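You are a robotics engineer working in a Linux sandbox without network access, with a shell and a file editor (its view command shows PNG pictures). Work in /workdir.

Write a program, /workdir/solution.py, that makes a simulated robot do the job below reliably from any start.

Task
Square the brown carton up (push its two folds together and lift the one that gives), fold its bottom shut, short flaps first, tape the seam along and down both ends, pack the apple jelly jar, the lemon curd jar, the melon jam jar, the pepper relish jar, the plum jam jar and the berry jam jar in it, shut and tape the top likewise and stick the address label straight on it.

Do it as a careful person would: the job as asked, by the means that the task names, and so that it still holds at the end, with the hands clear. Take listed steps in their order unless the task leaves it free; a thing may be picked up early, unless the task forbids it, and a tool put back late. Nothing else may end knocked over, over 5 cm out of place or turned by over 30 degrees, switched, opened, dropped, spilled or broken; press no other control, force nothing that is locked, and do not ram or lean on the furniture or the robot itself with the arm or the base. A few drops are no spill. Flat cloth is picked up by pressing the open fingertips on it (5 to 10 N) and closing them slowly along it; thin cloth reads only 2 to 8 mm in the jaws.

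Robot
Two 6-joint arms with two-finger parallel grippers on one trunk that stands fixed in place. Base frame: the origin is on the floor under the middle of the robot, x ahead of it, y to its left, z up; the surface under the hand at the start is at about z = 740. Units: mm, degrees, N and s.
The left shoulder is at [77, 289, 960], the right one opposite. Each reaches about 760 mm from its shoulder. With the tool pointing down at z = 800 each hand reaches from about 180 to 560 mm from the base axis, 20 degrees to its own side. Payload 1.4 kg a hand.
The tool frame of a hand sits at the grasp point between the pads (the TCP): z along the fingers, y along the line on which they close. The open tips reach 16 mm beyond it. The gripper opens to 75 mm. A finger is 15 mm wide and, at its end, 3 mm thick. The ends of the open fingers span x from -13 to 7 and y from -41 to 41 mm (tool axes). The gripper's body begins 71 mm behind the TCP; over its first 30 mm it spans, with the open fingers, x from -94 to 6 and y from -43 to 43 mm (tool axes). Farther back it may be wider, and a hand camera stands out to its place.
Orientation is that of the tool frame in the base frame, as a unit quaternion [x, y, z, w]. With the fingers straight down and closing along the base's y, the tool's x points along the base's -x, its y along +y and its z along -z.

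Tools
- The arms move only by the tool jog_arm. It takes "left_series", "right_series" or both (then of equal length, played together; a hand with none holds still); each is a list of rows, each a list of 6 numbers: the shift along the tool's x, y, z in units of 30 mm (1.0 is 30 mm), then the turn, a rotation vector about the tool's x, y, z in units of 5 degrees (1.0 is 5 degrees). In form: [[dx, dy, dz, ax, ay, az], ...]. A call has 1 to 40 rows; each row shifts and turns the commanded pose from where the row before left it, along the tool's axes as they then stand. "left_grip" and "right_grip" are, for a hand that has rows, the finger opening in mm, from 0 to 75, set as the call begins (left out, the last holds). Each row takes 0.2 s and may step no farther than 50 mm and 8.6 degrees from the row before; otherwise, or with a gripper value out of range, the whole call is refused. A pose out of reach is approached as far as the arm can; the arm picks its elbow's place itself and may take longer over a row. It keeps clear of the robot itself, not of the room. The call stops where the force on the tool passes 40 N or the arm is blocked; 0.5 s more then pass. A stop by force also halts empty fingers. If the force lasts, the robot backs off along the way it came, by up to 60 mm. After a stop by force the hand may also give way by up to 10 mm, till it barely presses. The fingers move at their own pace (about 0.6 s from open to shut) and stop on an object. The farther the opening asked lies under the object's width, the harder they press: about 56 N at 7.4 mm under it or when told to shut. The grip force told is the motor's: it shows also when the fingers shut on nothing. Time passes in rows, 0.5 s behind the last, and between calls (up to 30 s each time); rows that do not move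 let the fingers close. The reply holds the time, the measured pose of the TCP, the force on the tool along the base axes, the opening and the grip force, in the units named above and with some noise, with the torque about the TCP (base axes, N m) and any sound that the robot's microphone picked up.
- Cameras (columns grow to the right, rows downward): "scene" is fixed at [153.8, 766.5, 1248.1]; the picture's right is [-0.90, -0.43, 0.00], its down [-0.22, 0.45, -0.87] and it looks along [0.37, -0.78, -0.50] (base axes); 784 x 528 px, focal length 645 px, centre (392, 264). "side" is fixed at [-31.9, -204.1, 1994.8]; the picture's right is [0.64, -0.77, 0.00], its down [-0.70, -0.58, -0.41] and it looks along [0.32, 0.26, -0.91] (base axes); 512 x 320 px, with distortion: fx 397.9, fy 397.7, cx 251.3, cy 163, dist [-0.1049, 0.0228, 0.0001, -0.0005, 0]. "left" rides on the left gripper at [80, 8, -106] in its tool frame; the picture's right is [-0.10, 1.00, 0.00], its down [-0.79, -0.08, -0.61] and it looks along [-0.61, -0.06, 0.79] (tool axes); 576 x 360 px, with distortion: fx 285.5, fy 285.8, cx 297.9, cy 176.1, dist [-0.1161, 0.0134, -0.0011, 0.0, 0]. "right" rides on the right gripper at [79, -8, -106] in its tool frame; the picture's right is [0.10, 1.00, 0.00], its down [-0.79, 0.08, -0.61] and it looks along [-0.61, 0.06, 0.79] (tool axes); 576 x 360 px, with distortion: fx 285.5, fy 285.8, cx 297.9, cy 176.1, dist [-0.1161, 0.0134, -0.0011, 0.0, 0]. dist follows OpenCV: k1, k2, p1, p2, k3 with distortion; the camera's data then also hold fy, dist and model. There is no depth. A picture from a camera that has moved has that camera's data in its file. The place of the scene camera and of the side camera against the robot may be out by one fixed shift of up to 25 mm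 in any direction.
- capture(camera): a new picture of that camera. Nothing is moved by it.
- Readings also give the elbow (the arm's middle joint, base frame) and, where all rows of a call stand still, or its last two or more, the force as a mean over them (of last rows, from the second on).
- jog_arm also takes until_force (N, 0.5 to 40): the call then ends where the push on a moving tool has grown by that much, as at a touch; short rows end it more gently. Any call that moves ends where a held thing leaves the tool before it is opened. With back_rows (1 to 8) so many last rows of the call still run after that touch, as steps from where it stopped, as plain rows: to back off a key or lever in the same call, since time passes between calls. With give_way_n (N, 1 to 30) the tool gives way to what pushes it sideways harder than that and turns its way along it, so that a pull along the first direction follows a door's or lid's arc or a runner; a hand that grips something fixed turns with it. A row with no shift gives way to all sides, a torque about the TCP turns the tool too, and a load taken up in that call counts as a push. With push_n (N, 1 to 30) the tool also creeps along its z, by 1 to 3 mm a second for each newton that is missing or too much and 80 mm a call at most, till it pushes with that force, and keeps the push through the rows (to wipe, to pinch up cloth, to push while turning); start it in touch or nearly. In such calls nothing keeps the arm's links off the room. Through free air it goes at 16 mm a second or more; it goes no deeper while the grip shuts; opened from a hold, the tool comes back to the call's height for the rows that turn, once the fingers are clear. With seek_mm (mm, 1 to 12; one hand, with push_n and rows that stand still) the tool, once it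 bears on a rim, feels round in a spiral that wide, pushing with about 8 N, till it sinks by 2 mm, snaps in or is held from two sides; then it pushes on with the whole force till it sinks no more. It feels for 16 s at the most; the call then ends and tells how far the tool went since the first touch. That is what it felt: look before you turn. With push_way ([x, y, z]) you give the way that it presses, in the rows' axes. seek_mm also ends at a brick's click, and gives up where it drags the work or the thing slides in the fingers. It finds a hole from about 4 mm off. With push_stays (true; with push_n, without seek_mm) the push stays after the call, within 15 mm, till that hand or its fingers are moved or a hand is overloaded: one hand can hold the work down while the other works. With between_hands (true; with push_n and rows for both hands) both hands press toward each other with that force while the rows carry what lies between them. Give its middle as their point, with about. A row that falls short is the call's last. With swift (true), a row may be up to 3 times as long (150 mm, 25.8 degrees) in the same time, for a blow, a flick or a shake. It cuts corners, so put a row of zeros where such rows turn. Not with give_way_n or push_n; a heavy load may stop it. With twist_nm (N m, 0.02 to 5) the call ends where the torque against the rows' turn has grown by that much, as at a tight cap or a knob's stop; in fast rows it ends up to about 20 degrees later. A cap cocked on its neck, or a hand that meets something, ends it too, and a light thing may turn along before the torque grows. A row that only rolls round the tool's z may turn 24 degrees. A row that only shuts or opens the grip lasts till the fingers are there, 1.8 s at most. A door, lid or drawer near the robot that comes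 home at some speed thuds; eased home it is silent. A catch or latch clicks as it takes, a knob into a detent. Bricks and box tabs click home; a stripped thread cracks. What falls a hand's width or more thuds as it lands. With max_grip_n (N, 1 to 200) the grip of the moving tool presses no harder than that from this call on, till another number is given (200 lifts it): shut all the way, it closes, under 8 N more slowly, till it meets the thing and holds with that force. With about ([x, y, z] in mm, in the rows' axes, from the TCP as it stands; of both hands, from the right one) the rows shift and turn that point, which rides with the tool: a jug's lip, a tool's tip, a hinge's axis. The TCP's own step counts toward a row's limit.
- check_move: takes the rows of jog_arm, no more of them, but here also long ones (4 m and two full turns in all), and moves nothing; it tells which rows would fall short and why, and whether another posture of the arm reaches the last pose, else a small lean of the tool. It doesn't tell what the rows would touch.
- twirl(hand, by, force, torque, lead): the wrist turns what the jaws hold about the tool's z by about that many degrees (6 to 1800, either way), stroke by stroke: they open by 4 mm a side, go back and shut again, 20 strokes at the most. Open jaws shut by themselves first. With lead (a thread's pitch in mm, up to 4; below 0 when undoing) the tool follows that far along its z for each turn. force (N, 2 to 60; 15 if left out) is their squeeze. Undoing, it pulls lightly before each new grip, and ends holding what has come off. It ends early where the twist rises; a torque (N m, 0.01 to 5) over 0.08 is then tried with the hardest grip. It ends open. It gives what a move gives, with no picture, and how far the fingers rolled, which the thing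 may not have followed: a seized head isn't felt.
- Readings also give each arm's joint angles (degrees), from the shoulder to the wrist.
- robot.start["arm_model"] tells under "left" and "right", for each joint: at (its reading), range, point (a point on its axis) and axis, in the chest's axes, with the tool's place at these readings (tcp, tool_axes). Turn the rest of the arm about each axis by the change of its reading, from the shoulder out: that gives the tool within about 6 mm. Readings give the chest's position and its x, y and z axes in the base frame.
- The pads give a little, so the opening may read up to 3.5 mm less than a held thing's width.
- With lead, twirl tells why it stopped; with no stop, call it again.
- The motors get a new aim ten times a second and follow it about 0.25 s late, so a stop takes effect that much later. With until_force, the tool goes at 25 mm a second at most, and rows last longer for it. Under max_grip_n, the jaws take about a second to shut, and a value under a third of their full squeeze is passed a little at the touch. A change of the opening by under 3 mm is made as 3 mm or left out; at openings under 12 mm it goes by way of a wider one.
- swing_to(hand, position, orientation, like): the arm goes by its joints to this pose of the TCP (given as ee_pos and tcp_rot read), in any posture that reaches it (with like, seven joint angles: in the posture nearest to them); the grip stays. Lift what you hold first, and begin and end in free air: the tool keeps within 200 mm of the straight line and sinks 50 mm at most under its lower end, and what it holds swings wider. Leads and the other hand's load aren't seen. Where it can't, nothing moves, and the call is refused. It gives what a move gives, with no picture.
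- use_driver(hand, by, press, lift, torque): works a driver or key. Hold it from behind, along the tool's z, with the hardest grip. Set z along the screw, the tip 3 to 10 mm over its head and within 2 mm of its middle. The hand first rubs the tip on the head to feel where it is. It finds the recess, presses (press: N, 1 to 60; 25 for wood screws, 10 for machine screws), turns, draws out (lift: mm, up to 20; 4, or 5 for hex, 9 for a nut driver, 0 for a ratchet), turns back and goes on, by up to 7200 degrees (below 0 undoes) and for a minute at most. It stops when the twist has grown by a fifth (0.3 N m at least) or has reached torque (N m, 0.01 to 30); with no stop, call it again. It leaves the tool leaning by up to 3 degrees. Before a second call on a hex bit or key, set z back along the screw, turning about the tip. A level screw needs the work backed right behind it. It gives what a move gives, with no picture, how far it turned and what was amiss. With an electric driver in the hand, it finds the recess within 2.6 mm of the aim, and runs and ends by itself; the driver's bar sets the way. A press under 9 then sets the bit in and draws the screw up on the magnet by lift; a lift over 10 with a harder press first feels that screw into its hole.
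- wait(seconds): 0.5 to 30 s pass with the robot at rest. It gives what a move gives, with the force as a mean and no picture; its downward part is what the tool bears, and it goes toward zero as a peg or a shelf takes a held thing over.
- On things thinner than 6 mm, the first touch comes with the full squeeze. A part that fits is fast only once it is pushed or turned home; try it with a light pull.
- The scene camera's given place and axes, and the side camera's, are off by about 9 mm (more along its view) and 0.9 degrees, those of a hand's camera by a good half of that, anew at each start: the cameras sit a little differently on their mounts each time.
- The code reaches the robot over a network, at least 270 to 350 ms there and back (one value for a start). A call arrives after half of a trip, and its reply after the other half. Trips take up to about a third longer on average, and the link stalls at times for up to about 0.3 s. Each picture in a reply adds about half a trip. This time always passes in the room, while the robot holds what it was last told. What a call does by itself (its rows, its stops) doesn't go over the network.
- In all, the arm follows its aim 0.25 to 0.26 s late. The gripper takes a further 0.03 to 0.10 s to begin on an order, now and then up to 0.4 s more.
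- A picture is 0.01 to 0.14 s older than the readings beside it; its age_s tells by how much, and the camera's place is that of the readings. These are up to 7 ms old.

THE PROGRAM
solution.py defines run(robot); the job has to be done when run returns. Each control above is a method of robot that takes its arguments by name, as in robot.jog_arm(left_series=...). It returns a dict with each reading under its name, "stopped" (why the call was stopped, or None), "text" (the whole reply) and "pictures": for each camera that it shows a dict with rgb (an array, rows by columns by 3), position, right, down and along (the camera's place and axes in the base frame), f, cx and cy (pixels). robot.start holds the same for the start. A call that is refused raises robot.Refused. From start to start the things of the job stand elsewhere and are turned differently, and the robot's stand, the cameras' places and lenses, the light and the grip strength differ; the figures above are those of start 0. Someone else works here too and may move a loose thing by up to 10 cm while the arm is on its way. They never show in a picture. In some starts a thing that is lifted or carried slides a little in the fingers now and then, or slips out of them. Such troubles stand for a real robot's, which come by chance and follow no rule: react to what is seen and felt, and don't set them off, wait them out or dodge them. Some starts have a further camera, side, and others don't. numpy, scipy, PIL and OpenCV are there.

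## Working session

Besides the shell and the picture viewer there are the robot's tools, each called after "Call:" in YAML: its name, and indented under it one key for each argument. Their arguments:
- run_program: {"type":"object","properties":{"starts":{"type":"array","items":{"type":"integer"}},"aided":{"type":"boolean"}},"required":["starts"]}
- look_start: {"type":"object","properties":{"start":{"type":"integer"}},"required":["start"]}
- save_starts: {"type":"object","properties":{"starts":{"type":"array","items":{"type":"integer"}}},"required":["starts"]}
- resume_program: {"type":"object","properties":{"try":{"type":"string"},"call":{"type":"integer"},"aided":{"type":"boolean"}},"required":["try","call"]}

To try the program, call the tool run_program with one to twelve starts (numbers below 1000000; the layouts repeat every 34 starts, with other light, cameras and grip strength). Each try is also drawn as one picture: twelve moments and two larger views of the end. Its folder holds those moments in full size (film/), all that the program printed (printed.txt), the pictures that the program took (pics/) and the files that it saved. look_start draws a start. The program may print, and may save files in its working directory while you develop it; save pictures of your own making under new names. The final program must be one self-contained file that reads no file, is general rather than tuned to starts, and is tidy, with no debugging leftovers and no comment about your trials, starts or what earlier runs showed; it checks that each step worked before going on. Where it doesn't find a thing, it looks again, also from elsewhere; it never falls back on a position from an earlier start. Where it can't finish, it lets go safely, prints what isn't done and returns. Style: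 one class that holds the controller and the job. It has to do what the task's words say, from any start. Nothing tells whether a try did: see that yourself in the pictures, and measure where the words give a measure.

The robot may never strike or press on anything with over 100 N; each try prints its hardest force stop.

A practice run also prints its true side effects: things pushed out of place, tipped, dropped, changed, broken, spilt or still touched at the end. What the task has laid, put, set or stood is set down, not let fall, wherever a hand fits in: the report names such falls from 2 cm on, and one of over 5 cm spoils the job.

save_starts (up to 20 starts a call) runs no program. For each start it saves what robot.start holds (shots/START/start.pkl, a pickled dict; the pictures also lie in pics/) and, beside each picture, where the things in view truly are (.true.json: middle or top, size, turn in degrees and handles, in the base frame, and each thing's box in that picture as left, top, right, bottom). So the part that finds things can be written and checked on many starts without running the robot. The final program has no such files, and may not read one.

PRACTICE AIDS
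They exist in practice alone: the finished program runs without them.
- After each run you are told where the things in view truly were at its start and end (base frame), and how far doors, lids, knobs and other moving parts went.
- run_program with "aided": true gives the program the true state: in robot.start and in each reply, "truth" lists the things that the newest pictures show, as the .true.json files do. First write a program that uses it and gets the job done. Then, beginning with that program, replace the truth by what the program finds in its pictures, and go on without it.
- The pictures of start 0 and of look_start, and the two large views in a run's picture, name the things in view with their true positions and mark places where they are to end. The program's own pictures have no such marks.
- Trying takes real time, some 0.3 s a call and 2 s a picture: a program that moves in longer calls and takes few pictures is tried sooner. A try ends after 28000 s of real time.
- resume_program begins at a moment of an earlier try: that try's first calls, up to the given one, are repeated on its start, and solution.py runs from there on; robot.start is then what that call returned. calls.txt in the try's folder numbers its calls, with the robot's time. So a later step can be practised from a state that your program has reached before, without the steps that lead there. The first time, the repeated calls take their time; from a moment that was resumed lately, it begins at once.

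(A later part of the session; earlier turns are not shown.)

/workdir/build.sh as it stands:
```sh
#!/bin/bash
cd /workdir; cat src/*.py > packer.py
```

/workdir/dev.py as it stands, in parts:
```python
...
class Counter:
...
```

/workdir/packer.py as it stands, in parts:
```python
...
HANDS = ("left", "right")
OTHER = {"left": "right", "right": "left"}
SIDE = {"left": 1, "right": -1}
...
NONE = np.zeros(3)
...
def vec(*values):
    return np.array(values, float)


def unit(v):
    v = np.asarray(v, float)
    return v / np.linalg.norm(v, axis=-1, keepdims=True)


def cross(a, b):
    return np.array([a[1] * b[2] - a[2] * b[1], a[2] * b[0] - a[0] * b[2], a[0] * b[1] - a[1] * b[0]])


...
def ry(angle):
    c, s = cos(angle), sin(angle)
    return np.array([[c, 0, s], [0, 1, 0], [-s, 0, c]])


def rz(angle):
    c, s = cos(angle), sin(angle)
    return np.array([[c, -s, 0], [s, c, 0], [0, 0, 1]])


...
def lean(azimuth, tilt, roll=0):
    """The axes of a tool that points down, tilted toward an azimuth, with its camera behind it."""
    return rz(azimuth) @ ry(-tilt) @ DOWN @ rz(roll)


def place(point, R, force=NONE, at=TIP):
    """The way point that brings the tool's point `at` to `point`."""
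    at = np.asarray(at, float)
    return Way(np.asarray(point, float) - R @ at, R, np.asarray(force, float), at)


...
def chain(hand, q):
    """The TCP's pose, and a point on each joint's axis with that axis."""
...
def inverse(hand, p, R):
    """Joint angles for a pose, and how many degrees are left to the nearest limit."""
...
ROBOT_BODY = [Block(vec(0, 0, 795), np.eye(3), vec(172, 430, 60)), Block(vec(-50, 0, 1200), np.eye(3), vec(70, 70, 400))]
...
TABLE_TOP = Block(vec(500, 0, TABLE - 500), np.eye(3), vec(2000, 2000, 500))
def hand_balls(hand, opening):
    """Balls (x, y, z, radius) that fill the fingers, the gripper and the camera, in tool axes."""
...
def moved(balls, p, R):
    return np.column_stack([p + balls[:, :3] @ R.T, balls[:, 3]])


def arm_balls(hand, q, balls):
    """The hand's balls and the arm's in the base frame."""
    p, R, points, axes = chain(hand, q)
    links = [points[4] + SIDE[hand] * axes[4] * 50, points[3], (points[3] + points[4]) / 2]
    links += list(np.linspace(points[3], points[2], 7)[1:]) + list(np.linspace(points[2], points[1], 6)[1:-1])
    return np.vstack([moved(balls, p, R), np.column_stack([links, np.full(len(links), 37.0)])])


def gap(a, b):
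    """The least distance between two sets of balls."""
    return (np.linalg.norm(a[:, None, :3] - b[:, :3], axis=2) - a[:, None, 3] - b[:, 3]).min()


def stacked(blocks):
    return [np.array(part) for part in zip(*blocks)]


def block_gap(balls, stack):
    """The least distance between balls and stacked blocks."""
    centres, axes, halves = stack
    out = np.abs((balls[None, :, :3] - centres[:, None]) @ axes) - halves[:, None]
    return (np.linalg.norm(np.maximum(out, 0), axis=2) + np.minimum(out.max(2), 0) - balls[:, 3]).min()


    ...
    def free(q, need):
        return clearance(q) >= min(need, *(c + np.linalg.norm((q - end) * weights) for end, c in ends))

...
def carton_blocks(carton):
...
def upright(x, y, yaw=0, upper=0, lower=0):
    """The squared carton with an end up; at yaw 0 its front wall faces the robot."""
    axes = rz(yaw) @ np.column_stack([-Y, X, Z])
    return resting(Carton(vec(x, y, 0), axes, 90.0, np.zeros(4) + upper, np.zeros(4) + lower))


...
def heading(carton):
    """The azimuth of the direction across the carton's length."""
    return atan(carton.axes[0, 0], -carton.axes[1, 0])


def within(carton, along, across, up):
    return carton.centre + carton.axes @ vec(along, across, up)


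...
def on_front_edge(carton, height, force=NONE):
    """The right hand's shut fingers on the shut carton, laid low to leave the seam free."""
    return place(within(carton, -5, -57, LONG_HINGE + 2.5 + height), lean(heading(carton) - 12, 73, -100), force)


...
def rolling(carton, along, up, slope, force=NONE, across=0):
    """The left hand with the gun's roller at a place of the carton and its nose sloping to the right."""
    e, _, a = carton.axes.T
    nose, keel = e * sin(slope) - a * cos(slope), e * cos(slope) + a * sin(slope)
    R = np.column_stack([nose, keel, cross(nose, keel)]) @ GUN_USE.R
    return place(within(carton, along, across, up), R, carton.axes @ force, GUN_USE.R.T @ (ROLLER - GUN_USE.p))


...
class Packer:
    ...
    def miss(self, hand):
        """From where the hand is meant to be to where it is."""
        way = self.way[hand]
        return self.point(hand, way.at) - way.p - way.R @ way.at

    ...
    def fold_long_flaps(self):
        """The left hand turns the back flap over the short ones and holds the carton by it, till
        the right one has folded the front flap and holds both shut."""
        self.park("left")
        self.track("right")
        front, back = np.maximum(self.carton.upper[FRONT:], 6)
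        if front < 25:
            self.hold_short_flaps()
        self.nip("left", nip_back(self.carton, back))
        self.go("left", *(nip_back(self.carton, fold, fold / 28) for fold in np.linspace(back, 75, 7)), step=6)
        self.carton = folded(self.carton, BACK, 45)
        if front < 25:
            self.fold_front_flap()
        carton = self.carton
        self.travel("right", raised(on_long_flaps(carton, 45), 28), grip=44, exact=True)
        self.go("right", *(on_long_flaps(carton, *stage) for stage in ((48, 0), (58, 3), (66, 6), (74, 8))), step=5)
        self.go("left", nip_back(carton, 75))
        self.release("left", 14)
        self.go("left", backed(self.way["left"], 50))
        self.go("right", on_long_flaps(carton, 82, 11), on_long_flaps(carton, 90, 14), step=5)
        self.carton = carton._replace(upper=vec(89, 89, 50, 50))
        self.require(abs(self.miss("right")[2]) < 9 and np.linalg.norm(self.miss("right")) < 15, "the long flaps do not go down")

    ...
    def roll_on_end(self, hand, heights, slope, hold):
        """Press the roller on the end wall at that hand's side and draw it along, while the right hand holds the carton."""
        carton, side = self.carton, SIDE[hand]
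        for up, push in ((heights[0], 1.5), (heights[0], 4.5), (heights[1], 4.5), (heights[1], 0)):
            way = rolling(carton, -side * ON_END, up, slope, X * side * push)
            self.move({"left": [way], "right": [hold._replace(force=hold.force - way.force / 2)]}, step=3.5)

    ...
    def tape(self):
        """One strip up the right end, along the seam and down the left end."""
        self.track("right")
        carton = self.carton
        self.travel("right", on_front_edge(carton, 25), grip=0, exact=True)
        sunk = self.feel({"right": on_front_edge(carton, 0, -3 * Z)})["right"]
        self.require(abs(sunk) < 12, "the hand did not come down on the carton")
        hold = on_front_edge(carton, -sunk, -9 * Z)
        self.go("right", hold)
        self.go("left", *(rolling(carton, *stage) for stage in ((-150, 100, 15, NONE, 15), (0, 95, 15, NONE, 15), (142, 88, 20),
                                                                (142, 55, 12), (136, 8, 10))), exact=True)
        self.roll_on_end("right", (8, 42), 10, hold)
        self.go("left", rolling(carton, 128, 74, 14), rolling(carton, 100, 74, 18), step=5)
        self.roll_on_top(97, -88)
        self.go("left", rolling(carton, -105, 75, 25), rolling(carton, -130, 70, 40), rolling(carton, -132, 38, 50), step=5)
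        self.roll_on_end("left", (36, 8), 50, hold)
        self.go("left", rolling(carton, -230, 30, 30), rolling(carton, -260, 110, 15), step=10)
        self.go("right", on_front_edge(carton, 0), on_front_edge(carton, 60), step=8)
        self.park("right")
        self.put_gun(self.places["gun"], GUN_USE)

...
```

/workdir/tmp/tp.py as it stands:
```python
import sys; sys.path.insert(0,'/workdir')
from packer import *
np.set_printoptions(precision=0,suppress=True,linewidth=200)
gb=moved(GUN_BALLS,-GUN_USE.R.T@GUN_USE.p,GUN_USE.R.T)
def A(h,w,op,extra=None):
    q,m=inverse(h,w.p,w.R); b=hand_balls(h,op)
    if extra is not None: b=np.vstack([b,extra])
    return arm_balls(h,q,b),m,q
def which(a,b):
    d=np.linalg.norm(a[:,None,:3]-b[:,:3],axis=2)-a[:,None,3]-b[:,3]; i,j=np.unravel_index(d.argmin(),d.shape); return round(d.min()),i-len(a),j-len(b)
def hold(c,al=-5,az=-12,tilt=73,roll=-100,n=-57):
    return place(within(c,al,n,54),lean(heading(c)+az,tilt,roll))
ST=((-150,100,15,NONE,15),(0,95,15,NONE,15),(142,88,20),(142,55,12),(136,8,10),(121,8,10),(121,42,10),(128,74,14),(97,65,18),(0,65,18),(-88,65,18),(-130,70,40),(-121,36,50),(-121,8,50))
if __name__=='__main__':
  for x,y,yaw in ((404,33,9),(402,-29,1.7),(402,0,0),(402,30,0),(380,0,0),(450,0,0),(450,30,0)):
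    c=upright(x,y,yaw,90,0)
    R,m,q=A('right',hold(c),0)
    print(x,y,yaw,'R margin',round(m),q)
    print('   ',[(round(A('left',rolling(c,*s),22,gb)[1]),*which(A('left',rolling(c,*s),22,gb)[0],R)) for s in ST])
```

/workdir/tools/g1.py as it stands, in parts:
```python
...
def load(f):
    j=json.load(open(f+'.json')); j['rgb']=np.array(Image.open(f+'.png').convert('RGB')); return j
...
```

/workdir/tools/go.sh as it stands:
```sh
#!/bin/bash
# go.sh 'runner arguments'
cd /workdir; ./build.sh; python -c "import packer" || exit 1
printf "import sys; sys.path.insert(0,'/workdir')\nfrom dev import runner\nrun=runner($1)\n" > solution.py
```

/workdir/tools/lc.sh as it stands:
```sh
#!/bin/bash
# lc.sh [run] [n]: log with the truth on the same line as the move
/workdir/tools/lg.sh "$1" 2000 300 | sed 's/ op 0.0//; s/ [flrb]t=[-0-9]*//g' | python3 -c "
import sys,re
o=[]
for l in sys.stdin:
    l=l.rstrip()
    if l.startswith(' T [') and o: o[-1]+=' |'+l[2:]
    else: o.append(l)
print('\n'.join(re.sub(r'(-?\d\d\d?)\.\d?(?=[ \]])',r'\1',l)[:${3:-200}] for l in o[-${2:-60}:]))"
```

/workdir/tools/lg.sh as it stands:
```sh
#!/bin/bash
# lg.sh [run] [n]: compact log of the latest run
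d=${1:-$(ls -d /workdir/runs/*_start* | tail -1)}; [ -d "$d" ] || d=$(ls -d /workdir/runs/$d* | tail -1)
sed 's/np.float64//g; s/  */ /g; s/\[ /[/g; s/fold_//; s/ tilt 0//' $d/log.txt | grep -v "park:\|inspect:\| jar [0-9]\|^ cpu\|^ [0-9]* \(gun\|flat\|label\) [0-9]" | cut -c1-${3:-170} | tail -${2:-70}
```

Call:
run_program:
  starts: [0]
  aided: true

```text
start 0: the program ran to its end; ended at 340 s after 875 calls; force stops 0; side effects: none; picture: runs/106_start0/film.png
truly, at the start (base frame, mm): brown carton middle [380.0, 230.0, 742.0], turned -90.0 degrees; apple jelly jar middle [265.0, -85.0, 761.0], turned -99.0 degrees; brown carton inside top [335.0, 230.0, 818.0], turned -90.0 degrees; lemon curd jar middle [234.0, -181.0, 761.0], turned -174.0 degrees; melon jam jar middle [347.0, -85.0, 761.0], turned -81.0 degrees; pepper relish jar middle [356.0, -225.0, 761.0], turned -9.0 degrees; plum jam jar middle [450.0, -66.0, 761.0], turned -143.0 degrees; berry jam jar middle [552.0, 11.0, 761.0], turned 52.0 degrees; address label middle [550.0, -160.0, 815.0], turned -90.0 degrees; brown carton back bottom flap middle [291.0, 80.0, 751.0], turned to 0.0 degrees (shut 90.0, open 0.0); brown carton back wall middle [380.0, 80.0, 751.0], turned to 178.0 degrees (shut 90.0, open 0.0); brown carton right bottom flap middle [295.0, 50.0, 744.0], turned to -0.0 degrees (shut 90.0, open 0.0); brown carton right wall middle [380.0, 50.0, 744.0], turned to 2.0 degrees (shut 90.0, open 0.0); brown carton front bottom flap middle [291.0, 230.0, 742.0], turned to 0.0 degrees (shut 90.0, open 0.0); brown carton back top flap middle [469.0, 80.0, 751.0], turned to 0.0 degrees (shut 90.0, open 0.0); brown carton left bottom flap middle [295.0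, 260.0, 748.0], turned to 0.0 degrees (shut 90.0, open 0.0)
truly, at the end (base frame, mm): brown carton middle [380.0, 230.0, 742.0], turned -90.0 degrees; apple jelly jar middle [265.0, -85.0, 761.0], turned -99.0 degrees; brown carton inside top [335.0, 230.0, 818.0], turned -90.0 degrees; lemon curd jar middle [234.0, -181.0, 761.0], turned -174.0 degrees; melon jam jar middle [347.0, -85.0, 761.0], turned -81.0 degrees; pepper relish jar middle [356.0, -225.0, 761.0], turned -9.0 degrees; plum jam jar middle [450.0, -66.0, 761.0], turned -143.0 degrees; berry jam jar middle [552.0, 11.0, 761.0], turned 52.0 degrees; address label middle [550.0, -160.0, 815.0], turned -90.0 degrees; brown carton left bottom flap middle [295.0, 260.0, 748.0], turned to 0.0 degrees (shut 90.0, open 0.0); brown carton left wall middle [380.0, 260.0, 748.0], turned to 2.0 degrees (shut 90.0, open 0.0); brown carton front bottom flap middle [291.0, 230.0, 742.0], turned to 0.0 degrees (shut 90.0, open 0.0); red tape gun middle [404.0, 452.0, 769.0], turned 5.0 degrees; brown carton left top flap middle [465.0, 260.0, 748.0], turned to 0.0 degrees (shut 90.0, open 0.0); brown carton front top flap middle [469.0, 230.0, 742.0], turned to 0.0 degrees (shut 90.0, open 0.0); brown carton back bottom flap middle [291.0, 80.0, 751.0], turned to 0.0 degrees (shut 90.0, open 0.0)
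truly, parts that move: brown carton back bottom flap turns from 90 (shut) to 0 (open) degrees: 0 at the start, 0 to 0 on the way, 0 at the end; brown carton back wall turns from 90 (shut) to 0 (open) degrees: 178 at the start, 178 to 178 on the way, 178 at the end; brown carton right bottom flap turns from 90 (shut) to 0 (open) degrees: -0 at the start, -0 to -0 on the way, -0 at the end; brown carton right wall turns from 90 (shut) to 0 (open) degrees: 2 at the start, 2 to 2 on the way, 2 at the end; brown carton front bottom flap turns from 90 (shut) to 0 (open) degrees: 0 at the start, 0 to 0 on the way, 0 at the end; brown carton back top flap turns from 90 (shut) to 0 (open) degrees: 0 at the start, 0 to 0 on the way, 0 at the end; brown carton left bottom flap turns from 90 (shut) to 0 (open) degrees: 0 at the start, 0 to 0 on the way, 0 at the end; brown carton left wall turns from 90 (shut) to 0 (open) degrees: 2 at the start, 2 to 2 on the way, 2 at the end
```

```bash
cd /workdir; cat > tmp/armfit.py <<'E'
import sys,pickle; sys.path.insert(0,'/workdir')
from packer import *
from collections import Counter
np.set_printoptions(precision=1,suppress=True,linewidth=200)
O=pickle.load(open('/workdir/runs/106_start0/probe.pkl','rb'))
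print(Counter(re.sub(r'[-\d.]+','#',o['text'])[:90] for o in O).most_common(8))
hit=[];free=[]
for o in O:
    t=o['text']; m=re.match(r"(\w+) hand would fall short: row 3 \(row 3: the arm would meet the other arm; short by ([\d.]+) mm and ([\d.]+) deg",t)
    qs=inverse(OTHER[o['mover']],o['ps'],o['Rs'])[0]
    def pair(p):
        qm=inverse(o['mover'],p,o['Rm'])[0]; return (qm,qs) if o['mover']=='left' else (qs,qm)
    if t.startswith('every'): free.append(pair(o['pm']))
    elif m and m[1]==o['mover'] and 'row 2' not in t and 'row 1' not in t:
        L=np.linalg.norm(o['pm']-o['pre']); s=float(m[2])
        if s<L-3: hit.append(pair(o['pm']+(o['pre']-o['pm'])*s/L)+(float(m[3]),))
print(len(hit),len(free))
pickle.dump((hit,free),open('/workdir/tmp/armdata.pkl','wb'))
def G(a,b):
    A=arm_balls('left',a,hand_balls('left',75)); B=arm_balls('right',b,hand_balls('right',75)); return gap(A[-18:],B[-18:])
g=np.array([G(*h[:2]) for h in hit]); print('hit',np.percentile(g,[0,5,25,50,75,95,100]), np.percentile([h[2] for h in hit],[50,90,100]))
g=np.array([G(*h[:2]) for h in free]); print('free',np.percentile(g,[0,5,25,50,75,95,100]))
E
python tmp/armfit.py
```

```text
[('left hand would fall short: row # (row #: the arm would meet the other arm; short by # mm ', 376), ('right hand would fall short: row # (row #: the arm would meet the other arm; short by # mm', 241), ('every row is in reach', 150), ('left hand would fall short: row #, # (row #: the arm would meet the other arm; short by # ', 98), ('right hand would fall short: row #, # (row #: the arm would meet the other arm; short by #', 5), ("right hand would fall short: row #, #, # (row #: the arm would meet the robot's body; shor", 1), ('left hand would fall short: row # (row #: joint # at its end (# is at the shoulder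); short', 1), ('left hand would fall short: row #, # (row #: joint # at its end (# is at the shoulder); sh', 1)]
488 150
hit [-36.5  -2.3  14.8  26.   54.   82.  112.9] [0. 0. 0.]
free [-30.8 -15.1   5.1  12.9  19.2  24.   24.9]
```

```bash
cd /workdir; cat > tmp/armfit2.py <<'E'
import sys,pickle; sys.path.insert(0,'/workdir')
from packer import *
np.set_printoptions(precision=0,suppress=True,linewidth=200)
hit,free=pickle.load(open('/workdir/tmp/armdata.pkl','rb'))
def frames(h,q):
    s=SIDE[h]; p,R,pts,ax=chain(h,q); R1=rz(-s*q[0]); R4=R1@ry(q[1]+q[2]+q[3]-90)
    return [(pts[1],R1@ry(q[1])),(pts[2],R1@ry(q[1]+q[2]-90)),(pts[3],R4),(pts[4],R4@rz(s*(q[4]-90))),(p,R)]
D=hit+free; F={h:[frames(h,d[k]) for d in D] for k,h in enumerate(HANDS)}
P={h:np.array([[f[0] for f in fr] for fr in F[h]]) for h in HANDS}; RR={h:np.array([[f[1] for f in fr] for fr in F[h]]) for h in HANDS}
# link, a, b, ra, rb, n
caps=[(0,(0,0,30),(0,0,264),45,45,7),(1,(0,0,0),(30,0,60),45,45,3),(1,(40,0,60),(245,0,60),42,40,7),(2,(0,0,0),(60,0,0),37,37,3),(3,(0,0,0),(0,0,50),37,37,3),(4,(-44,0,-160),(-44,0,-120),33,33,2)]
x0=np.array([np.r_[a,b,ra,rb] for _,a,b,ra,rb,_ in caps],float)
def balls(h,x,mirror):
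    out=[]
    for (l,*_,n),c in zip(caps,x):
        t=np.linspace(0,1,n)[:,None]; loc=c[:3]*(1-t)+c[3:6]*t; r=c[6]*(1-t)+c[7]*t
        if mirror: loc=loc*(1,SIDE[h],1)
        w=P[h][:,l,None]+np.einsum('nij,kj->nki',RR[h][:,l],loc); out.append(np.concatenate([w,np.broadcast_to(r,(len(w),n,1))],2))
    return np.concatenate(out,1)
def gaps(x,mirror,soft=0):
    a,b=balls('left',x,mirror),balls('right',x,mirror)
    d=(np.linalg.norm(a[:,:,None,:3]-b[:,None,:,:3],axis=3)-a[:,:,None,3]-b[:,None,:,3]).reshape(len(a),-1)
    return d.min(1),d.argmin(1)
nh=len(hit)
for mirror in (0,1):
    def res(v):
        g=gaps(v.reshape(x0.shape),mirror)[0]; return np.r_[g[:nh],np.minimum(g[nh:],0),(v-x0.ravel())/8]
    v=least_squares(res,x0.ravel(),loss='soft_l1',f_scale=5,diff_step=1e-3,x_scale=10,max_nfev=40).x.reshape(x0.shape)
    g,i=gaps(v,mirror); print(mirror,'\n',v); print(np.percentile(g[:nh],[0,5,25,50,75,95,100]),np.percentile(g[nh:],[0,5,25,50]))
    own=np.concatenate([[k]*c[-1] for k,c in enumerate(caps)]); N=len(own)
    from collections import Counter
    print(Counter(tuple(sorted((int(own[k//N]),int(own[k%N])))) for k in i[:nh]).most_common())
E
python tmp/armfit2.py
```

```text
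0 
 [[ 25.  11.  19. -47.  35. 220. 125.  39.]
 [ -8. -24.  19.  40.   2.  57.  53.  72.]
 [165.  -0.  69. 262.   2.  52.  44.  46.]
 [  1. -35.  29.  86.   6.   1.  24.  34.]
 [ 26.  -2. -35.   8.  -2.  66.  18.  37.]
 [-76.  40. -56.  35. -24. -21.  23.  28.]]
[-46. -15.  -4.   0.   8.  36.  89.] [-37. -17.  -4.   5.]
[((4, 5), 104), ((2, 4), 77), ((5, 5), 69), ((2, 5), 46), ((4, 4), 43), ((3, 4), 40), ((3, 5), 37), ((1, 4), 28), ((2, 3), 8), ((2, 2), 8), ((0, 5), 7), ((1, 5), 5), ((1, 3), 5), ((0, 4), 5), ((3, 3), 3), ((1, 2), 2), ((0, 3), 1)]
1 
 [[  28.    4.   52.    9.  -84.  332.   36.   11.]
 [   8.  -16.   16.   35.   -3.   54.   44.   45.]
 [  31.  -27.   96.  229.   -1.   59.   28.   52.]
 [   0.   -0.   -0.   29.  -48.    6.   37.   22.]
 [  21.  -13.   -3.   -3.    5.   40.   27.   55.]
 [ -43.    0. -160.  -19.    4.  -76.   33.   54.]]
[-86. -32.  -7.   1.  13.  35.  83.] [-64. -30.  -5.   5.]
[((4, 5), 118), ((5, 5), 107), ((2, 4), 58), ((3, 4), 50), ((4, 4), 40), ((3, 5), 38), ((2, 5), 34), ((0, 4), 24), ((2, 3), 7), ((2, 2), 7), ((0, 2), 3), ((0, 5), 1), ((1, 2), 1)]
```

```bash
cd /workdir; python - <<'E'
s=open('tmp/armfit2.py').read()
s=s.replace("""    d=(np.linalg.norm(a[:,:,None,:3]-b[:,None,:,:3],axis=3)-a[:,:,None,3]-b[:,None,:,3]).reshape(len(a),-1)
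    return d.min(1),d.argmin(1)""","""    a,b=np.concatenate([a,HB['left']],1),np.concatenate([b,HB['right']],1); k=HB['left'].shape[1]
    d=(np.sqrt(np.maximum((a[:,:,None,:3]**2).sum(3)+(b[:,None,:,:3]**2).sum(3)-2*a[:,:,:3]@b[:,:,:3].transpose(0,2,1),0))-a[:,:,None,3]-b[:,None,:,3]); d[:,-k:,-k:]=999; d=d.reshape(len(a),-1)
    return d.min(1),d.argmin(1)""")
s=s.replace("nh=len(hit)","""nh=len(hit)
HB={h:np.array([moved(np.delete(hand_balls(h,75),[-4,-5],0),*fr[4]) for fr in F[h]]) for h in HANDS}
g=gaps(x0,0)[0]; print(np.percentile(g[:nh],[0,5,25,50,75,95,100]),np.percentile(g[nh:],[0,5,25,50]))""")
s=s.replace("for k,c in enumerate(caps)]); N","for k,c in enumerate(caps)]+[[6]*HB['left'].shape[1]]); N")
open('tmp/armfit2.py','w').write(s)
E
time python tmp/armfit2.py
```

```text
[-44. -24.  -6.   5.  13.  24.  54.] [-32. -20.  -0.  11.]
0 
 [[   0.    4.   33.   -6.   12.  269.   45.   49.]
 [  20.  -30.   47.   28.   35.   52.   57.   50.]
 [  44.    2.   63.  249.   -1.   59.   24.   50.]
 [  -1.    3.    1.   64.    2.    7.   34.   35.]
 [ -19.   -1.   16.   -3.   -1.   68.   31.   36.]
 [ -46.    0. -157.  -44.  -16. -129.   32.    6.]]
[-18. -10.  -4.   0.   4.  10.  17.] [-17.  -9.   1.   7.]
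[((4, 6), 142), ((2, 6), 95), ((5, 6), 74), ((2, 4), 69), ((4, 4), 35), ((1, 4), 24), ((3, 6), 15), ((2, 2), 12), ((4, 5), 6), ((1, 6), 5), ((3, 4), 4), ((0, 4), 3), ((0, 2), 2), ((1, 2), 1), ((1, 5), 1)]
1 
 [[   2.   -8.   31.   13.  -14.  274.   43.   32.]
 [  -0.   -9.    7.   23.  -38.   52.   50.   51.]
 [  59.    8.   62.  248.   -2.   57.   31.   48.]
 [  -1.  -29.   16.   69.  -20.   -2.   24.   20.]
 [ -13.    1.   24.   -3.    1.   67.   28.   36.]
 [ -46.    0. -153.  -47.  -48. -137.   29.   -5.]]
[-18.  -9.  -3.   0.   4.   9.  18.] [-17.  -8.   1.   8.]
[((4, 6), 138), ((3, 6), 69), ((2, 6), 66), ((5, 6), 59), ((2, 4), 49), ((3, 4), 30), ((4, 4), 27), ((1, 4), 23), ((2, 2), 11), ((1, 6), 4), ((4, 5), 4), ((1, 3), 2), ((0, 4), 2), ((2, 3), 1), ((0, 6), 1), ((0, 2), 1), ((0, 3), 1)]
real	2m31.597s
user	2m10.805s
sys	0m26.803s
```

```bash
cd /workdir; python - <<'E'
import sys; sys.path.insert(0,'tools'); from sub import *
cut('30','    links = [points[4] + SIDE[hand] * axes[4] * 50','\n\ndef gap(','''    motor, ahead = SIDE[hand] * axes[4], unit(points[3] - points[2])
    elbow = points[2] + ahead * 35 + cross(ahead, axes[2]) * 45
    wrist = [points[4] + motor * 64, points[4] + motor * 20, (points[3] + points[4]) / 2]
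    links = [*wrist, *np.linspace(points[3], elbow, 6), *np.linspace(points[2], points[1], 6)[:-1]]
    return np.vstack([moved(balls, p, R), np.column_stack([links, [36, 33, 35, 48, 46, 45, 45, 47, 52, 46, 45, 45, 45, 45]])])
''')
E
./build.sh; sed -n '/^def arm_balls/,/^def gap/p' packer.py; python - <<'E'
import sys,pickle; sys.path.insert(0,'/workdir')
from packer import *
np.set_printoptions(precision=0,suppress=True,linewidth=200)
hit,free=pickle.load(open('/workdir/tmp/armdata.pkl','rb'))
def G(a,b):
    A=arm_balls('left',a,hand_balls('left',75)); B=arm_balls('right',b,hand_balls('right',75)); 
    return min(gap(A[-14:],B),gap(A,B[-14:]))
for D in (hit,free): print(np.percentile([G(*h[:2]) for h in D],[0,5,25,50,75,95,100]))
q=vec(0,0,90,0,90,0); print(chain('left',q)[2]); print(arm_balls('left',q,hand_balls('left',0))[-14:])
E
cd tmp; sed -i 's/round(d.min()),i-len(a),j-len(b)/round(d.min()),int(i-len(a)),int(j-len(b))/' tp.py; python tp.py
```

```text
def arm_balls(hand, q, balls):
    """The hand's balls and the arm's in the base frame."""
    p, R, points, axes = chain(hand, q)
    motor, ahead = SIDE[hand] * axes[4], unit(points[3] - points[2])
    elbow = points[2] + ahead * 35 + cross(ahead, axes[2]) * 45
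    wrist = [points[4] + motor * 64, points[4] + motor * 20, (points[3] + points[4]) / 2]
    links = [*wrist, *np.linspace(points[3], elbow, 6), *np.linspace(points[2], points[1], 6)[:-1]]
    return np.vstack([moved(balls, p, R), np.column_stack([links, [36, 33, 35, 48, 46, 45, 45, 47, 52, 46, 45, 45, 45, 45]])])


def gap(a, b):
[-19. -10.  -2.   3.   8.  17.  40.]
[-15.  -9.   2.   9.  17.  45.  92.]
[[  60.  300.  960.]
 [  80.  300.  960.]
 [  80.  300. 1224.]
 [ 325.  300. 1284.]
 [ 399.  300. 1284.]
 [ 399.  300. 1284.]]
[[ 399.  300. 1348.   36.]
 [ 399.  300. 1304.   33.]
 [ 362.  300. 1284.   35.]
 [ 325.  300. 1284.   48.]
 [ 281.  300. 1282.   46.]
 [ 236.  300. 1281.   45.]
 [ 192.  300. 1279.   45.]
 [ 148.  300. 1278.   47.]
 [ 103.  300. 1276.   52.]
 [  80.  300. 1224.   46.]
 [  80.  300. 1171.   45.]
 [  80.  300. 1118.   45.]
 [  80.  300. 1066.   45.]
 [  80.  300. 1013.   45.]]
404 33 9 R margin 20 [ 73.  31. 112.  -1. 158. -50.]
    [(44, 98, -26, -14), (34, 52, -21, -43), (22, 71, -11, -6), (17, 52, -11, -6), (23, 36, -10, -7), (25, 39, -11, -7), (21, 50, -11, -6), (19, 64, -11, -6), (30, 76, -11, -7), (36, 27, -21, -43), (47, 56, -26, -14), (38, 75, -26, -14), (22, 68, -26, -14), (16, 67, -26, -14)]
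402 -29 1.7 R margin 17 [ 71.  27. 117.  10. 161. -37.]
    [(41, 99, -21, -27), (31, 52, -21, -43), (15, 45, -11, -6), (9, 24, -10, -6), (16, 9, -10, -7), (20, 14, -10, -7), (14, 24, -11, -6), (12, 37, -11, -6), (25, 52, -11, -7), (37, 27, -21, -43), (44, 67, -26, -14), (41, 77, -26, -14), (26, 65, -26, -14), (20, 62, -26, -14)]
402 0 0 R margin 16 [ 72.  34. 104.  25. 162. -29.]
    [(42, 99, -21, -27), (34, 52, -21, -43), (22, 46, -11, -6), (18, 22, -11, -6), (24, 5, -10, -7), (27, 9, -11, -7), (22, 20, -11, -6), (20, 37, -11, -6), (30, 51, -11, -7), (40, 27, -21, -43), (46, 58, -26, -11), (42, 78, -21, -27), (27, 65, -26, -14), (22, 60, -26, -14)]
402 30 0 R margin 16 [ 74.  40.  93.  33. 162. -25.]
    [(43, 99, -21, -27), (36, 52, -21, -43), (27, 54, -11, -6), (24, 27, -11, -6), (29, 9, -10, -7), (31, 10, -11, -7), (27, 25, -11, -6), (25, 44, -11, -6), (34, 56, -11, -7), (43, 27, -21, -43), (47, 55, -26, -11), (42, 78, -21, -27), (28, 66, -26, -14), (23, 60, -26, -14)]
380 0 0 R margin 15 [ 75.  35. 102.  35. 163. -19.]
    [(43, 99, -21, -27), (35, 52, -21, -43), (24, 40, -11, -6), (20, 15, -11, -6), (25, 0, -10, -7), (28, 3, -11, -7), (24, 12, -11, -6), (22, 30, -11, -6), (31, 45, -11, -7), (41, 27, -21, -43), (47, 50, -26, -11), (40, 78, -21, -27), (24, 68, -26, -14), (19, 61, -26, -14)]
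450 0 0 R margin 19 [ 66.  35. 105.   6. 159. -46.]
    [(39, 99, -21, -27), (30, 52, -21, -43), (18, 61, -11, -6), (14, 36, -10, -6), (20, 15, -10, -7), (23, 21, -10, -7), (18, 35, -10, -7), (16, 52, -11, -6), (27, 64, -11, -7), (37, 27, -21, -43), (43, 59, -26, -14), (48, 75, -26, -14), (34, 67, -26, -14), (29, 65, -26, -14)]
450 30 0 R margin 18 [ 68.  40.  94.  15. 160. -42.]
    [(40, 99, -21, -27), (33, 52, -21, -43), (23, 67, -11, -6), (20, 43, -11, -6), (26, 19, -10, -7), (28, 24, -11, -7), (24, 40, -10, -7), (22, 58, -11, -6), (31, 69, -11, -7), (40, 27, -21, -43), (44, 63, -26, -14), (48, 76, -26, -14), (35, 66, -26, -14), (30, 63, -26, -14)]
```

```bash
cd /workdir/tmp; cat > tp3.py <<'E'
from tp import *
body=stacked(ROBOT_BODY+[TABLE_TOP])
CS=[upright(x,y,yaw,90,low) for x,y,yaw,low in ((385,-30,2,0),(385,0,-3,0),(450,-30,3,0),(450,10,-3,0),(380,-20,0,90),(440,-20,0,90))]
def stages(sl): return ((0,95,15,NONE,15),(142,88,20),(142,55,sl+2),(136,8,sl),(121,8,sl),(121,42,sl),(128,74,sl+4),(97,65,18),(50,65,18),(0,65,18),(-50,65,18),(-88,65,18),(-130,70,40),(-121,8,50))
res=[]
for sl in (10,18):
  Ls=[[A('left',rolling(c,*s),22,gb) for s in stages(sl)] for c in CS]
  print(sl,[min(round(l[1]) for l in L) for L in Ls],[round(block_gap(l[0][-25:-14],stacked(carton_blocks(CS[0])))) for l in Ls[0]])
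  LB=[np.vstack([l[0] for l in L]) for L in Ls]
  for al,az,tilt,roll in product((-30,-5,30,60),(-30,-20,-12,0,15),(60,66,73,80),(-115,-100,-80,-60,0,60,90,110)):
    out=[]
    for c,L in zip(CS,LB):
        R,m,q=A('right',hold(c,al,az,tilt,roll),0)
        if m<5: break
        out.append((gap(L,R),m,block_gap(R[:-3],body),block_gap(R[4:],stacked(carton_blocks(c)))))
    else:
        o=np.min(out,0); res.append((min(o[0],o[1]*2,o[2]+10,o[3]+25),sl,al,az,tilt,roll,o))
res.sort(key=lambda r:-r[0])
for r in res[:16]: print(round(r[0]),*r[1:])
print([r for r in res if r[1:6]==(10,-5,-12,73,-100)])
E
time python tp3.py
```

```text
10 [9, 22, -9, 19, 6, 17] [27, 38, 19, 12, -3, -3, 18, -3, -3, -3, -3, -3, 16, -4]
18 [16, 22, 8, 22, 6, 17] [27, 38, 19, 12, -3, -3, 18, -3, -3, -3, -3, -3, 16, -4]
29 18 30 15 66 -80 [29. 23. 23. 13.]
28 18 30 15 73 -60 [29. 19. 18. 12.]
24 10 60 15 66 -80 [24. 16. 23. 13.]
23 18 60 0 66 -80 [23. 27. 27. 13.]
21 18 -5 15 66 -60 [21. 31. 22. 14.]
21 18 30 15 66 -60 [21. 23. 22. 14.]
20 18 60 0 66 -100 [20. 26. 16. 13.]
20 18 60 0 73 -80 [20. 21. 12. 11.]
19 18 60 15 73 -80 [19. 13. 11. 11.]
18 18 -5 15 73 -60 [18. 27. 18. 12.]
18 10 60 15 66 -60 [18. 16. 22. 14.]
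18 18 60 15 73 -60 [18. 13. 18. 12.]
18 18 -5 15 66 -80 [18. 31. 23. 13.]
18 18 60 15 66 -100 [19. 16.  8. 12.]
17 18 30 15 60 -80 [17. 27. 32. 15.]
16 18 30 15 73 -80 [16. 19. 11. 11.]
[(np.float64(-23.08343683922854), 10, -5, -12, 73, -100, array([-23.,  15.,   3.,   9.]))]
real	0m26.703s
user	0m21.138s
sys	0m5.365s
```

```bash
cd /workdir/tmp; sed -i 's/for sl in (10,18):/for sl in (14,17):/; s/product((-30,-5,30,60),(-30,-20,-12,0,15),(60,66,73,80),(-115,-100,-80,-60,0,60,90,110))/product((30,45,60,75),(0,8,15,22,30),(60,64,68,72),(-95,-85,-75,-65))/' tp3.py; python tp3.py; grep -n "def work_spot" -A6 ../packer.py
```

```text
14 [16, 22, 8, 22, 6, 17] [27, 38, 19, 12, -3, -3, 18, -3, -3, -3, -3, -3, 16, -4]
17 [16, 22, 8, 22, 6, 17] [27, 38, 19, 12, -3, -3, 18, -3, -3, -3, -3, -3, 16, -4]
30 17 30 15 68 -75 [30. 22. 25. 12.]
27 17 30 15 68 -65 [27. 22. 25. 13.]
27 17 45 8 68 -75 [27. 25. 25. 13.]
27 14 30 22 68 -75 [27. 17. 21. 12.]
27 14 45 15 68 -75 [27. 19. 25. 12.]
27 17 30 15 72 -65 [27. 20. 21. 12.]
27 17 45 8 64 -85 [27. 27. 26. 13.]
27 17 45 8 68 -85 [27. 24. 20. 12.]
26 14 30 22 68 -65 [26. 17. 30. 12.]
26 14 45 15 64 -85 [26. 21. 20. 13.]
26 17 60 8 72 -75 [26. 19. 17. 12.]
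26 17 30 15 68 -85 [29. 22. 16. 12.]
25 17 30 22 72 -65 [25. 15. 24. 11.]
25 17 45 15 68 -85 [25. 19. 16. 12.]
25 14 30 15 68 -65 [25. 22. 25. 13.]
25 14 60 8 68 -75 [25. 21. 25. 13.]
[]
1664:    def work_spot(self, lower):
1665-        """The carton, with its lower flaps folded that far, where both hands have room to shut and tape it."""
1666-        edge = self.places["table edge"][0]
1667-        spots = [upright(x, y, lower=lower) for x, y in product(range(370, 461, 10), range(-40, 21, 10))]
1668-        return max(spots, key=lambda carton: min(
1669-            self.room_for(carton_blocks(carton), ["carton", "gun"]), carton.centre[0] - edge - (40 if lower else 72))
1670-            - np.linalg.norm(carton.centre[:2] - (400, -20)) / 5)
```

```bash
cd /workdir; python - <<'E'
import sys; sys.path.insert(0,'tools'); from sub import *
sub('39','place(within(carton, -5, -57, LONG_HINGE + 2.5 + height), lean(heading(carton) - 12, 73, -100), force)','place(within(carton, 38, -57, LONG_HINGE + 2.5 + height), lean(heading(carton) + 15, 68, -78), force)')
sub('70','abs(self.miss("right")[2]) < 9 and np.linalg.norm(self.miss("right")) < 15','abs(self.miss("right")[2] - 6) < 8 and np.linalg.norm(self.miss("right")) < 22',
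'''(142, 88, 20),
                                                                (142, 55, 12), (136, 8, 10))), exact=True)
        self.roll_on_end("right", (8, 42), 10, hold)
        self.go("left", rolling(carton, 128, 74, 14)''','''(140, 84, 20),
                                                                (140, 55, 16), (136, 8, 15))), exact=True)
        self.roll_on_end("right", (8, 42), 15, hold)
        self.go("left", rolling(carton, 128, 74, 17)''')
E
tools/go.sh "upto=12,strict=True,verbose=2,split=True"
```

```text
(no output)
```

Call:
resume_program:
  try: "105_start0"
  call: 470
  aided: true

```text
start 0: the program ran to its end; ended at 1202 s after 95 calls; force stops 0; side effects: none; picture: runs/107_start0/film.png
truly, at the start (base frame, mm): brown carton middle [380.0, 230.0, 742.0], turned -90.0 degrees; apple jelly jar middle [265.0, -85.0, 761.0], turned -99.0 degrees; brown carton inside top [335.0, 230.0, 818.0], turned -90.0 degrees; lemon curd jar middle [234.0, -181.0, 761.0], turned -174.0 degrees; melon jam jar middle [347.0, -85.0, 761.0], turned -81.0 degrees; pepper relish jar middle [356.0, -225.0, 761.0], turned -9.0 degrees; plum jam jar middle [450.0, -66.0, 761.0], turned -143.0 degrees; berry jam jar middle [552.0, 11.0, 761.0], turned 52.0 degrees; address label middle [550.0, -160.0, 815.0], turned -90.0 degrees; brown carton back bottom flap middle [291.0, 80.0, 751.0], turned to 0.0 degrees (shut 90.0, open 0.0); brown carton back wall middle [380.0, 80.0, 751.0], turned to 178.0 degrees (shut 90.0, open 0.0); brown carton right bottom flap middle [295.0, 50.0, 744.0], turned to -0.0 degrees (shut 90.0, open 0.0); brown carton right wall middle [380.0, 50.0, 744.0], turned to 2.0 degrees (shut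 90.0, open 0.0); brown carton front bottom flap middle [291.0, 230.0, 742.0], turned to 0.0 degrees (shut 90.0, open 0.0); brown carton back top flap middle [469.0, 80.0, 751.0], turned to 0.0 degrees (shut 90.0, open 0.0); brown carton left bottom flap middle [295.0, 260.0, 748.0], turned to 0.0 degrees (shut 90.0, open 0.0)
truly, at the end (base frame, mm): brown carton middle [330.0, -30.0, 866.0], turned -88.0 degrees; apple jelly jar middle [366.0, -499.0, 761.0], turned 151.0 degrees; brown carton inside top [407.0, -28.0, 911.0], turned -88.0 degrees; lemon curd jar middle [443.0, -419.0, 761.0], turned 96.0 degrees; melon jam jar middle [363.0, -413.0, 761.0], turned -131.0 degrees; pepper relish jar middle [286.0, -572.0, 761.0], turned -38.0 degrees; plum jam jar middle [279.0, -496.0, 761.0], turned 86.0 degrees; berry jam jar middle [281.0, -402.0, 761.0], turned 62.0 degrees; address label middle [550.0, -160.0, 815.0], turned -90.0 degrees; brown carton left wall middle [404.0, 76.0, 866.0], turned to 87.4 degrees (shut 90.0, open 0.0); brown carton left top flap middle [404.0, 76.0, 782.0], turned to -0.2 degrees (shut 90.0, open 0.0); brown carton left bottom flap middle [403.0, 38.0, 913.0], turned to 89.8 degrees (shut 90.0, open 0.0); brown carton front bottom flap middle [368.0, -29.0, 917.0], turned to 90.1 degrees (shut 90.0, open 0.0); brown carton right bottom flap middle [411.0, -100.0, 913.0], turned to 89.8 degrees (shut 90.0, open 0.0); brown carton back bottom flap middle [446.0, -33.0, 917.0], turned to 89.8 degrees (shut 90.0, open 0.0); brown carton back wall middle [484.0, -32.0, 866.0], turned to 92.6 degrees (shut 90.0, open 0.0)
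truly, parts that move: brown carton back bottom flap turns from 90 (shut) to 0 (open) degrees: 0 at the start, 0 to 90.3 on the way, 89.8 at the end; brown carton back wall turns from 90 (shut) to 0 (open) degrees: 178 at the start, 92.6 to 178 on the way, 92.6 at the end; brown carton right bottom flap turns from 90 (shut) to 0 (open) degrees: -0 at the start, -0 to 97.8 on the way, 89.8 at the end; brown carton right wall turns from 90 (shut) to 0 (open) degrees: 2 at the start, 2 to 87.4 on the way, 87.4 at the end; brown carton front bottom flap turns from 90 (shut) to 0 (open) degrees: 0 at the start, -0.6 to 90.3 on the way, 90.1 at the end; brown carton back top flap turns from 90 (shut) to 0 (open) degrees: 0 at the start, 0 to 0 on the way, 0 at the end; brown carton left bottom flap turns from 90 (shut) to 0 (open) degrees: 0 at the start, 0 to 108.7 on the way, 89.8 at the end; brown carton left wall turns from 90 (shut) to 0 (open) degrees: 87.4 at the start, 87.4 to 87.4 on the way, 87.4 at the end
```

```bash
cd /workdir; cat > tools/l.sh <<'E'
#!/bin/bash
# compact log without openings
/workdir/tools/lc.sh "$1" ${2:-60} ${3:-170} | sed 's/ op [0-9.]*//g; s/ corner 8[78]//g; s/ bb=90 fb=90\( lb=90\)\?\( rb=90\)\?//g'
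E
chmod +x tools/l.sh; tools/l.sh 107_start0 70
```

```text
resumed /workdir/runs/105_start0/9.state 0.8
== 9 tape the bottom | [402 -30 865] yaw 1.7 | [402 -30 865] yaw 1.7
 476 carton 36 0.62
 E 476 track [401 -28 866] yaw 2.2 [90 90 91 90 ]
 T track [402 -30 865] yaw 1.7
 477 tape:1854 r [346 -67 945] miss [0.3 1.4 -0.1] | [402 -30 865] yaw 1.7
 479 tape:1855 r [347 -69 923 ] miss [1.7 -0.6 2.5] | [404 -29 865] yaw 1.8 tilt 1
 481 tape:1855 r [346 -69 922] miss [0.5 -0.7 -0.2] | [403 -29 865] yaw 2.0 tilt 1
 482 feel {'right': -2.3}
 483 tape:1858 r [347 -68 924] miss [0.8 0.5 1.2] | [402 -29 865] yaw 1.9 tilt 1
 485 tape:1859 l [413 118 967] miss [2.7 -3.6 0.6] | [402 -29 865] yaw 1.9 tilt 1
 487 tape:1859 l [416 -32 960] miss [-0.3 -4.3 -0.8] | [402 -29 865] yaw 1.9 tilt 1
 489 tape:1859 l [404 -171 953] miss [-2.5 -3.1 2.7] | [402 -29 865] yaw 1.9 tilt 1
 491 tape:1859 l [403 -170 920] miss [-3.1 -1.6 -1.1] | [402 -29 865] yaw 1.9 tilt 1
 493 tape:1859 l [404 -167 865] miss [-2.3 -2.8 -8.9] | [402 -29 865] yaw 1.9 tilt 1
 495 tape:1859 l [407 -166 879] miss [0.8 -1.6 4.7] | [402 -29 865] yaw 1.9 tilt 1
 497 tape:1859 l [404 -161 873] miss [-2. 2.8 -0.9] | [402 -29 865] yaw 1.9 tilt 1
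 499 roll_on_end:1835 l [403 -153 870] miss [-2.6 -3.8 -4.1] r [346 -69 923] miss [0.7 -0.5 0.9] | [402 -29 865] yaw 1.9 tilt 1
 !! 501 ['heard: rip']
 501 roll_on_end:1835 l [402 -153 870 ] miss [-3.5 -3.7 -4.5] r [346 -69 923] miss [0.8 -0.7 0.9] | [402 -29 865] yaw 1.9 tilt 1
 !! 503 ['heard: rip']
 503 roll_on_end:1835 l [402 -152 913 ] miss [-3.6 -3.2 4.5] r [346 -69 923] miss [0.8 -0.7 0.9] | [402 -29 865] yaw 2.0 tilt 1
 505 roll_on_end:1835 l [404 -151 914] miss [-1.6 -1.8 5.7] r [346 -68 923] miss [0.1 0.4 1.1] | [402 -29 865] yaw 2.0 tilt 1
 507 tape:1862 l [405 -158 946] miss [-1.5 -1.8 6.3] | [402 -29 865] yaw 2.0 tilt 1
 509 tape:1862 l [404 -130 938] miss [-0.9 -1.5 -1.7] | [402 -29 865] yaw 2.0 tilt 1
 !! 511 ['heard: rip']
 511 roll_on_top:1825 l [402 -123 928] miss [-3.4 1.9 -2.7] | [402 -29 865] yaw 2.2 tilt 1
 513 roll_on_top:1825 l [402 -124 928] miss [-2.9 1.6 -0.3] | [402 -29 865] yaw 2.2 tilt 1
 514 feel {'left': 3.0}
 515 roll_on_top:1827 l [402 -125 929 ] miss [-2.6 0.3 0.5] | [402 -29 865] yaw 2.2 tilt 1
 !! 517 ['heard: rip, rip, rip, rip, rip']
 517 roll_on_top:1827 l [395 56 930 ] miss [-3.2 -2.7 1.5] | [402 -29 865] yaw 2.2 tilt 1
 519 roll_on_top:1828 l [398 62 930] miss [0.2 -1.3 0.1] | [402 -29 865] yaw 2.2 tilt 1
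 521 tape:1864 l [397 75 947] miss [0.2 -1.1 6.4] | [402 -29 865] yaw 2.2 tilt 1
 523 tape:1864 l [395 103 940] miss [-1. 2.5 4.4] | [402 -29 865] yaw 2.2 tilt 1
 525 tape:1864 l [395 105 905] miss [-1.4 2.2 1. ] | [402 -29 865] yaw 2.2 tilt 1
 527 roll_on_end:1835 l [393 88 908] miss [-3.6 -4.3 5.6] r [346 -68 923] miss [-0.1 0.5 0.8] | [402 -29 865] yaw 2.2 tilt 1
 529 roll_on_end:1835 l [393 87 907] miss [-3.3 -4.5 5.4] r [346 -68 923] miss [0.1 0.5 0.9] | [402 -29 865] yaw 2.2 tilt 1
 !! 531 ['heard: rip']
 531 roll_on_end:1835 l [395 87 883] miss [-1.4 -4.8 8.6] r [346 -68 923] miss [0.1 0.5 0.9] | [402 -29 865] yaw 2.2 tilt 1
 533 roll_on_end:1835 l [399 90 881] miss [2.1 -1.6 7.3] r [346 -68 924] miss [0.7 0.2 1.3] | [402 -29 865] yaw 2.0 tilt 1
 !! 535 ['heard: snap']
 535 tape:1866 l [394 201 900] miss [1.9 0.4 3.8] | [402 -29 865] yaw 2.0 tilt 1
 537 tape:1866 l [396 231 979 ] miss [4.8 0.8 2.5] | [402 -29 865] yaw 2.0 tilt 1
 539 tape:1867 r [347 -69 922] miss [1.3 -0.6 1.9] | [403 -29 865] yaw 2.0 tilt 1
 541 tape:1867 r [347 -69 984 ] miss [1.7 -0.1 3.5] | [403 -29 865] yaw 2.0 | [403 -30 865] yaw 2.1 tilt 1 r
 545 put_gun:1790 l [335 463 767] miss [-3.1 3.2 3.2] | [403 -30 865] yaw 2.0 tilt 1
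 547 put_gun:1790 l [336 459 763] miss [-2.5 -0.7 -1.2] | [403 -30 865] yaw 2.0 tilt 1
 549 put_gun:1790 l [339 462 764] miss [1.3 2.2 0.1] | [403 -30 865] yaw 2.0 tilt 1
 551 set_down:1455 l [338 460 755] miss [-0.4 0.2 2.8] | [403 -30 865] yaw 2.0 tilt 1
 553 set_down:1457 l [336 456 744] miss [-2.3 -3.6 1.3] | [403 -30 865] yaw 2.0 tilt 1
 555 release:1451 l [336 457 744] miss [-2.5 -3. 1.7]
 556 put_gun:1793 l [343 462 823] miss [4.7 2.3 3.6]
 T end [403 -30 865] yaw 2.0 tilt 1
MARK 10 call 558 t 1172.0
== 10 tip the carton over
 563 carton 36 0.61
 E 563 track [404 -29 866] yaw 2.0 [90 90 91 91]
 T track [403 -29 865] yaw 1.9
 564 quarter_turn:1901 l [379 104 867] miss [-5.7 0.3 1.3]
 564 TROUBLE tip the carton over the right hand cannot reach its place
 at ['tip_over:1909', 'quarter_turn:1901', 'travel:1127', 'require:926']
 T trouble [403 -28 865] yaw 2.0 tilt 1
```

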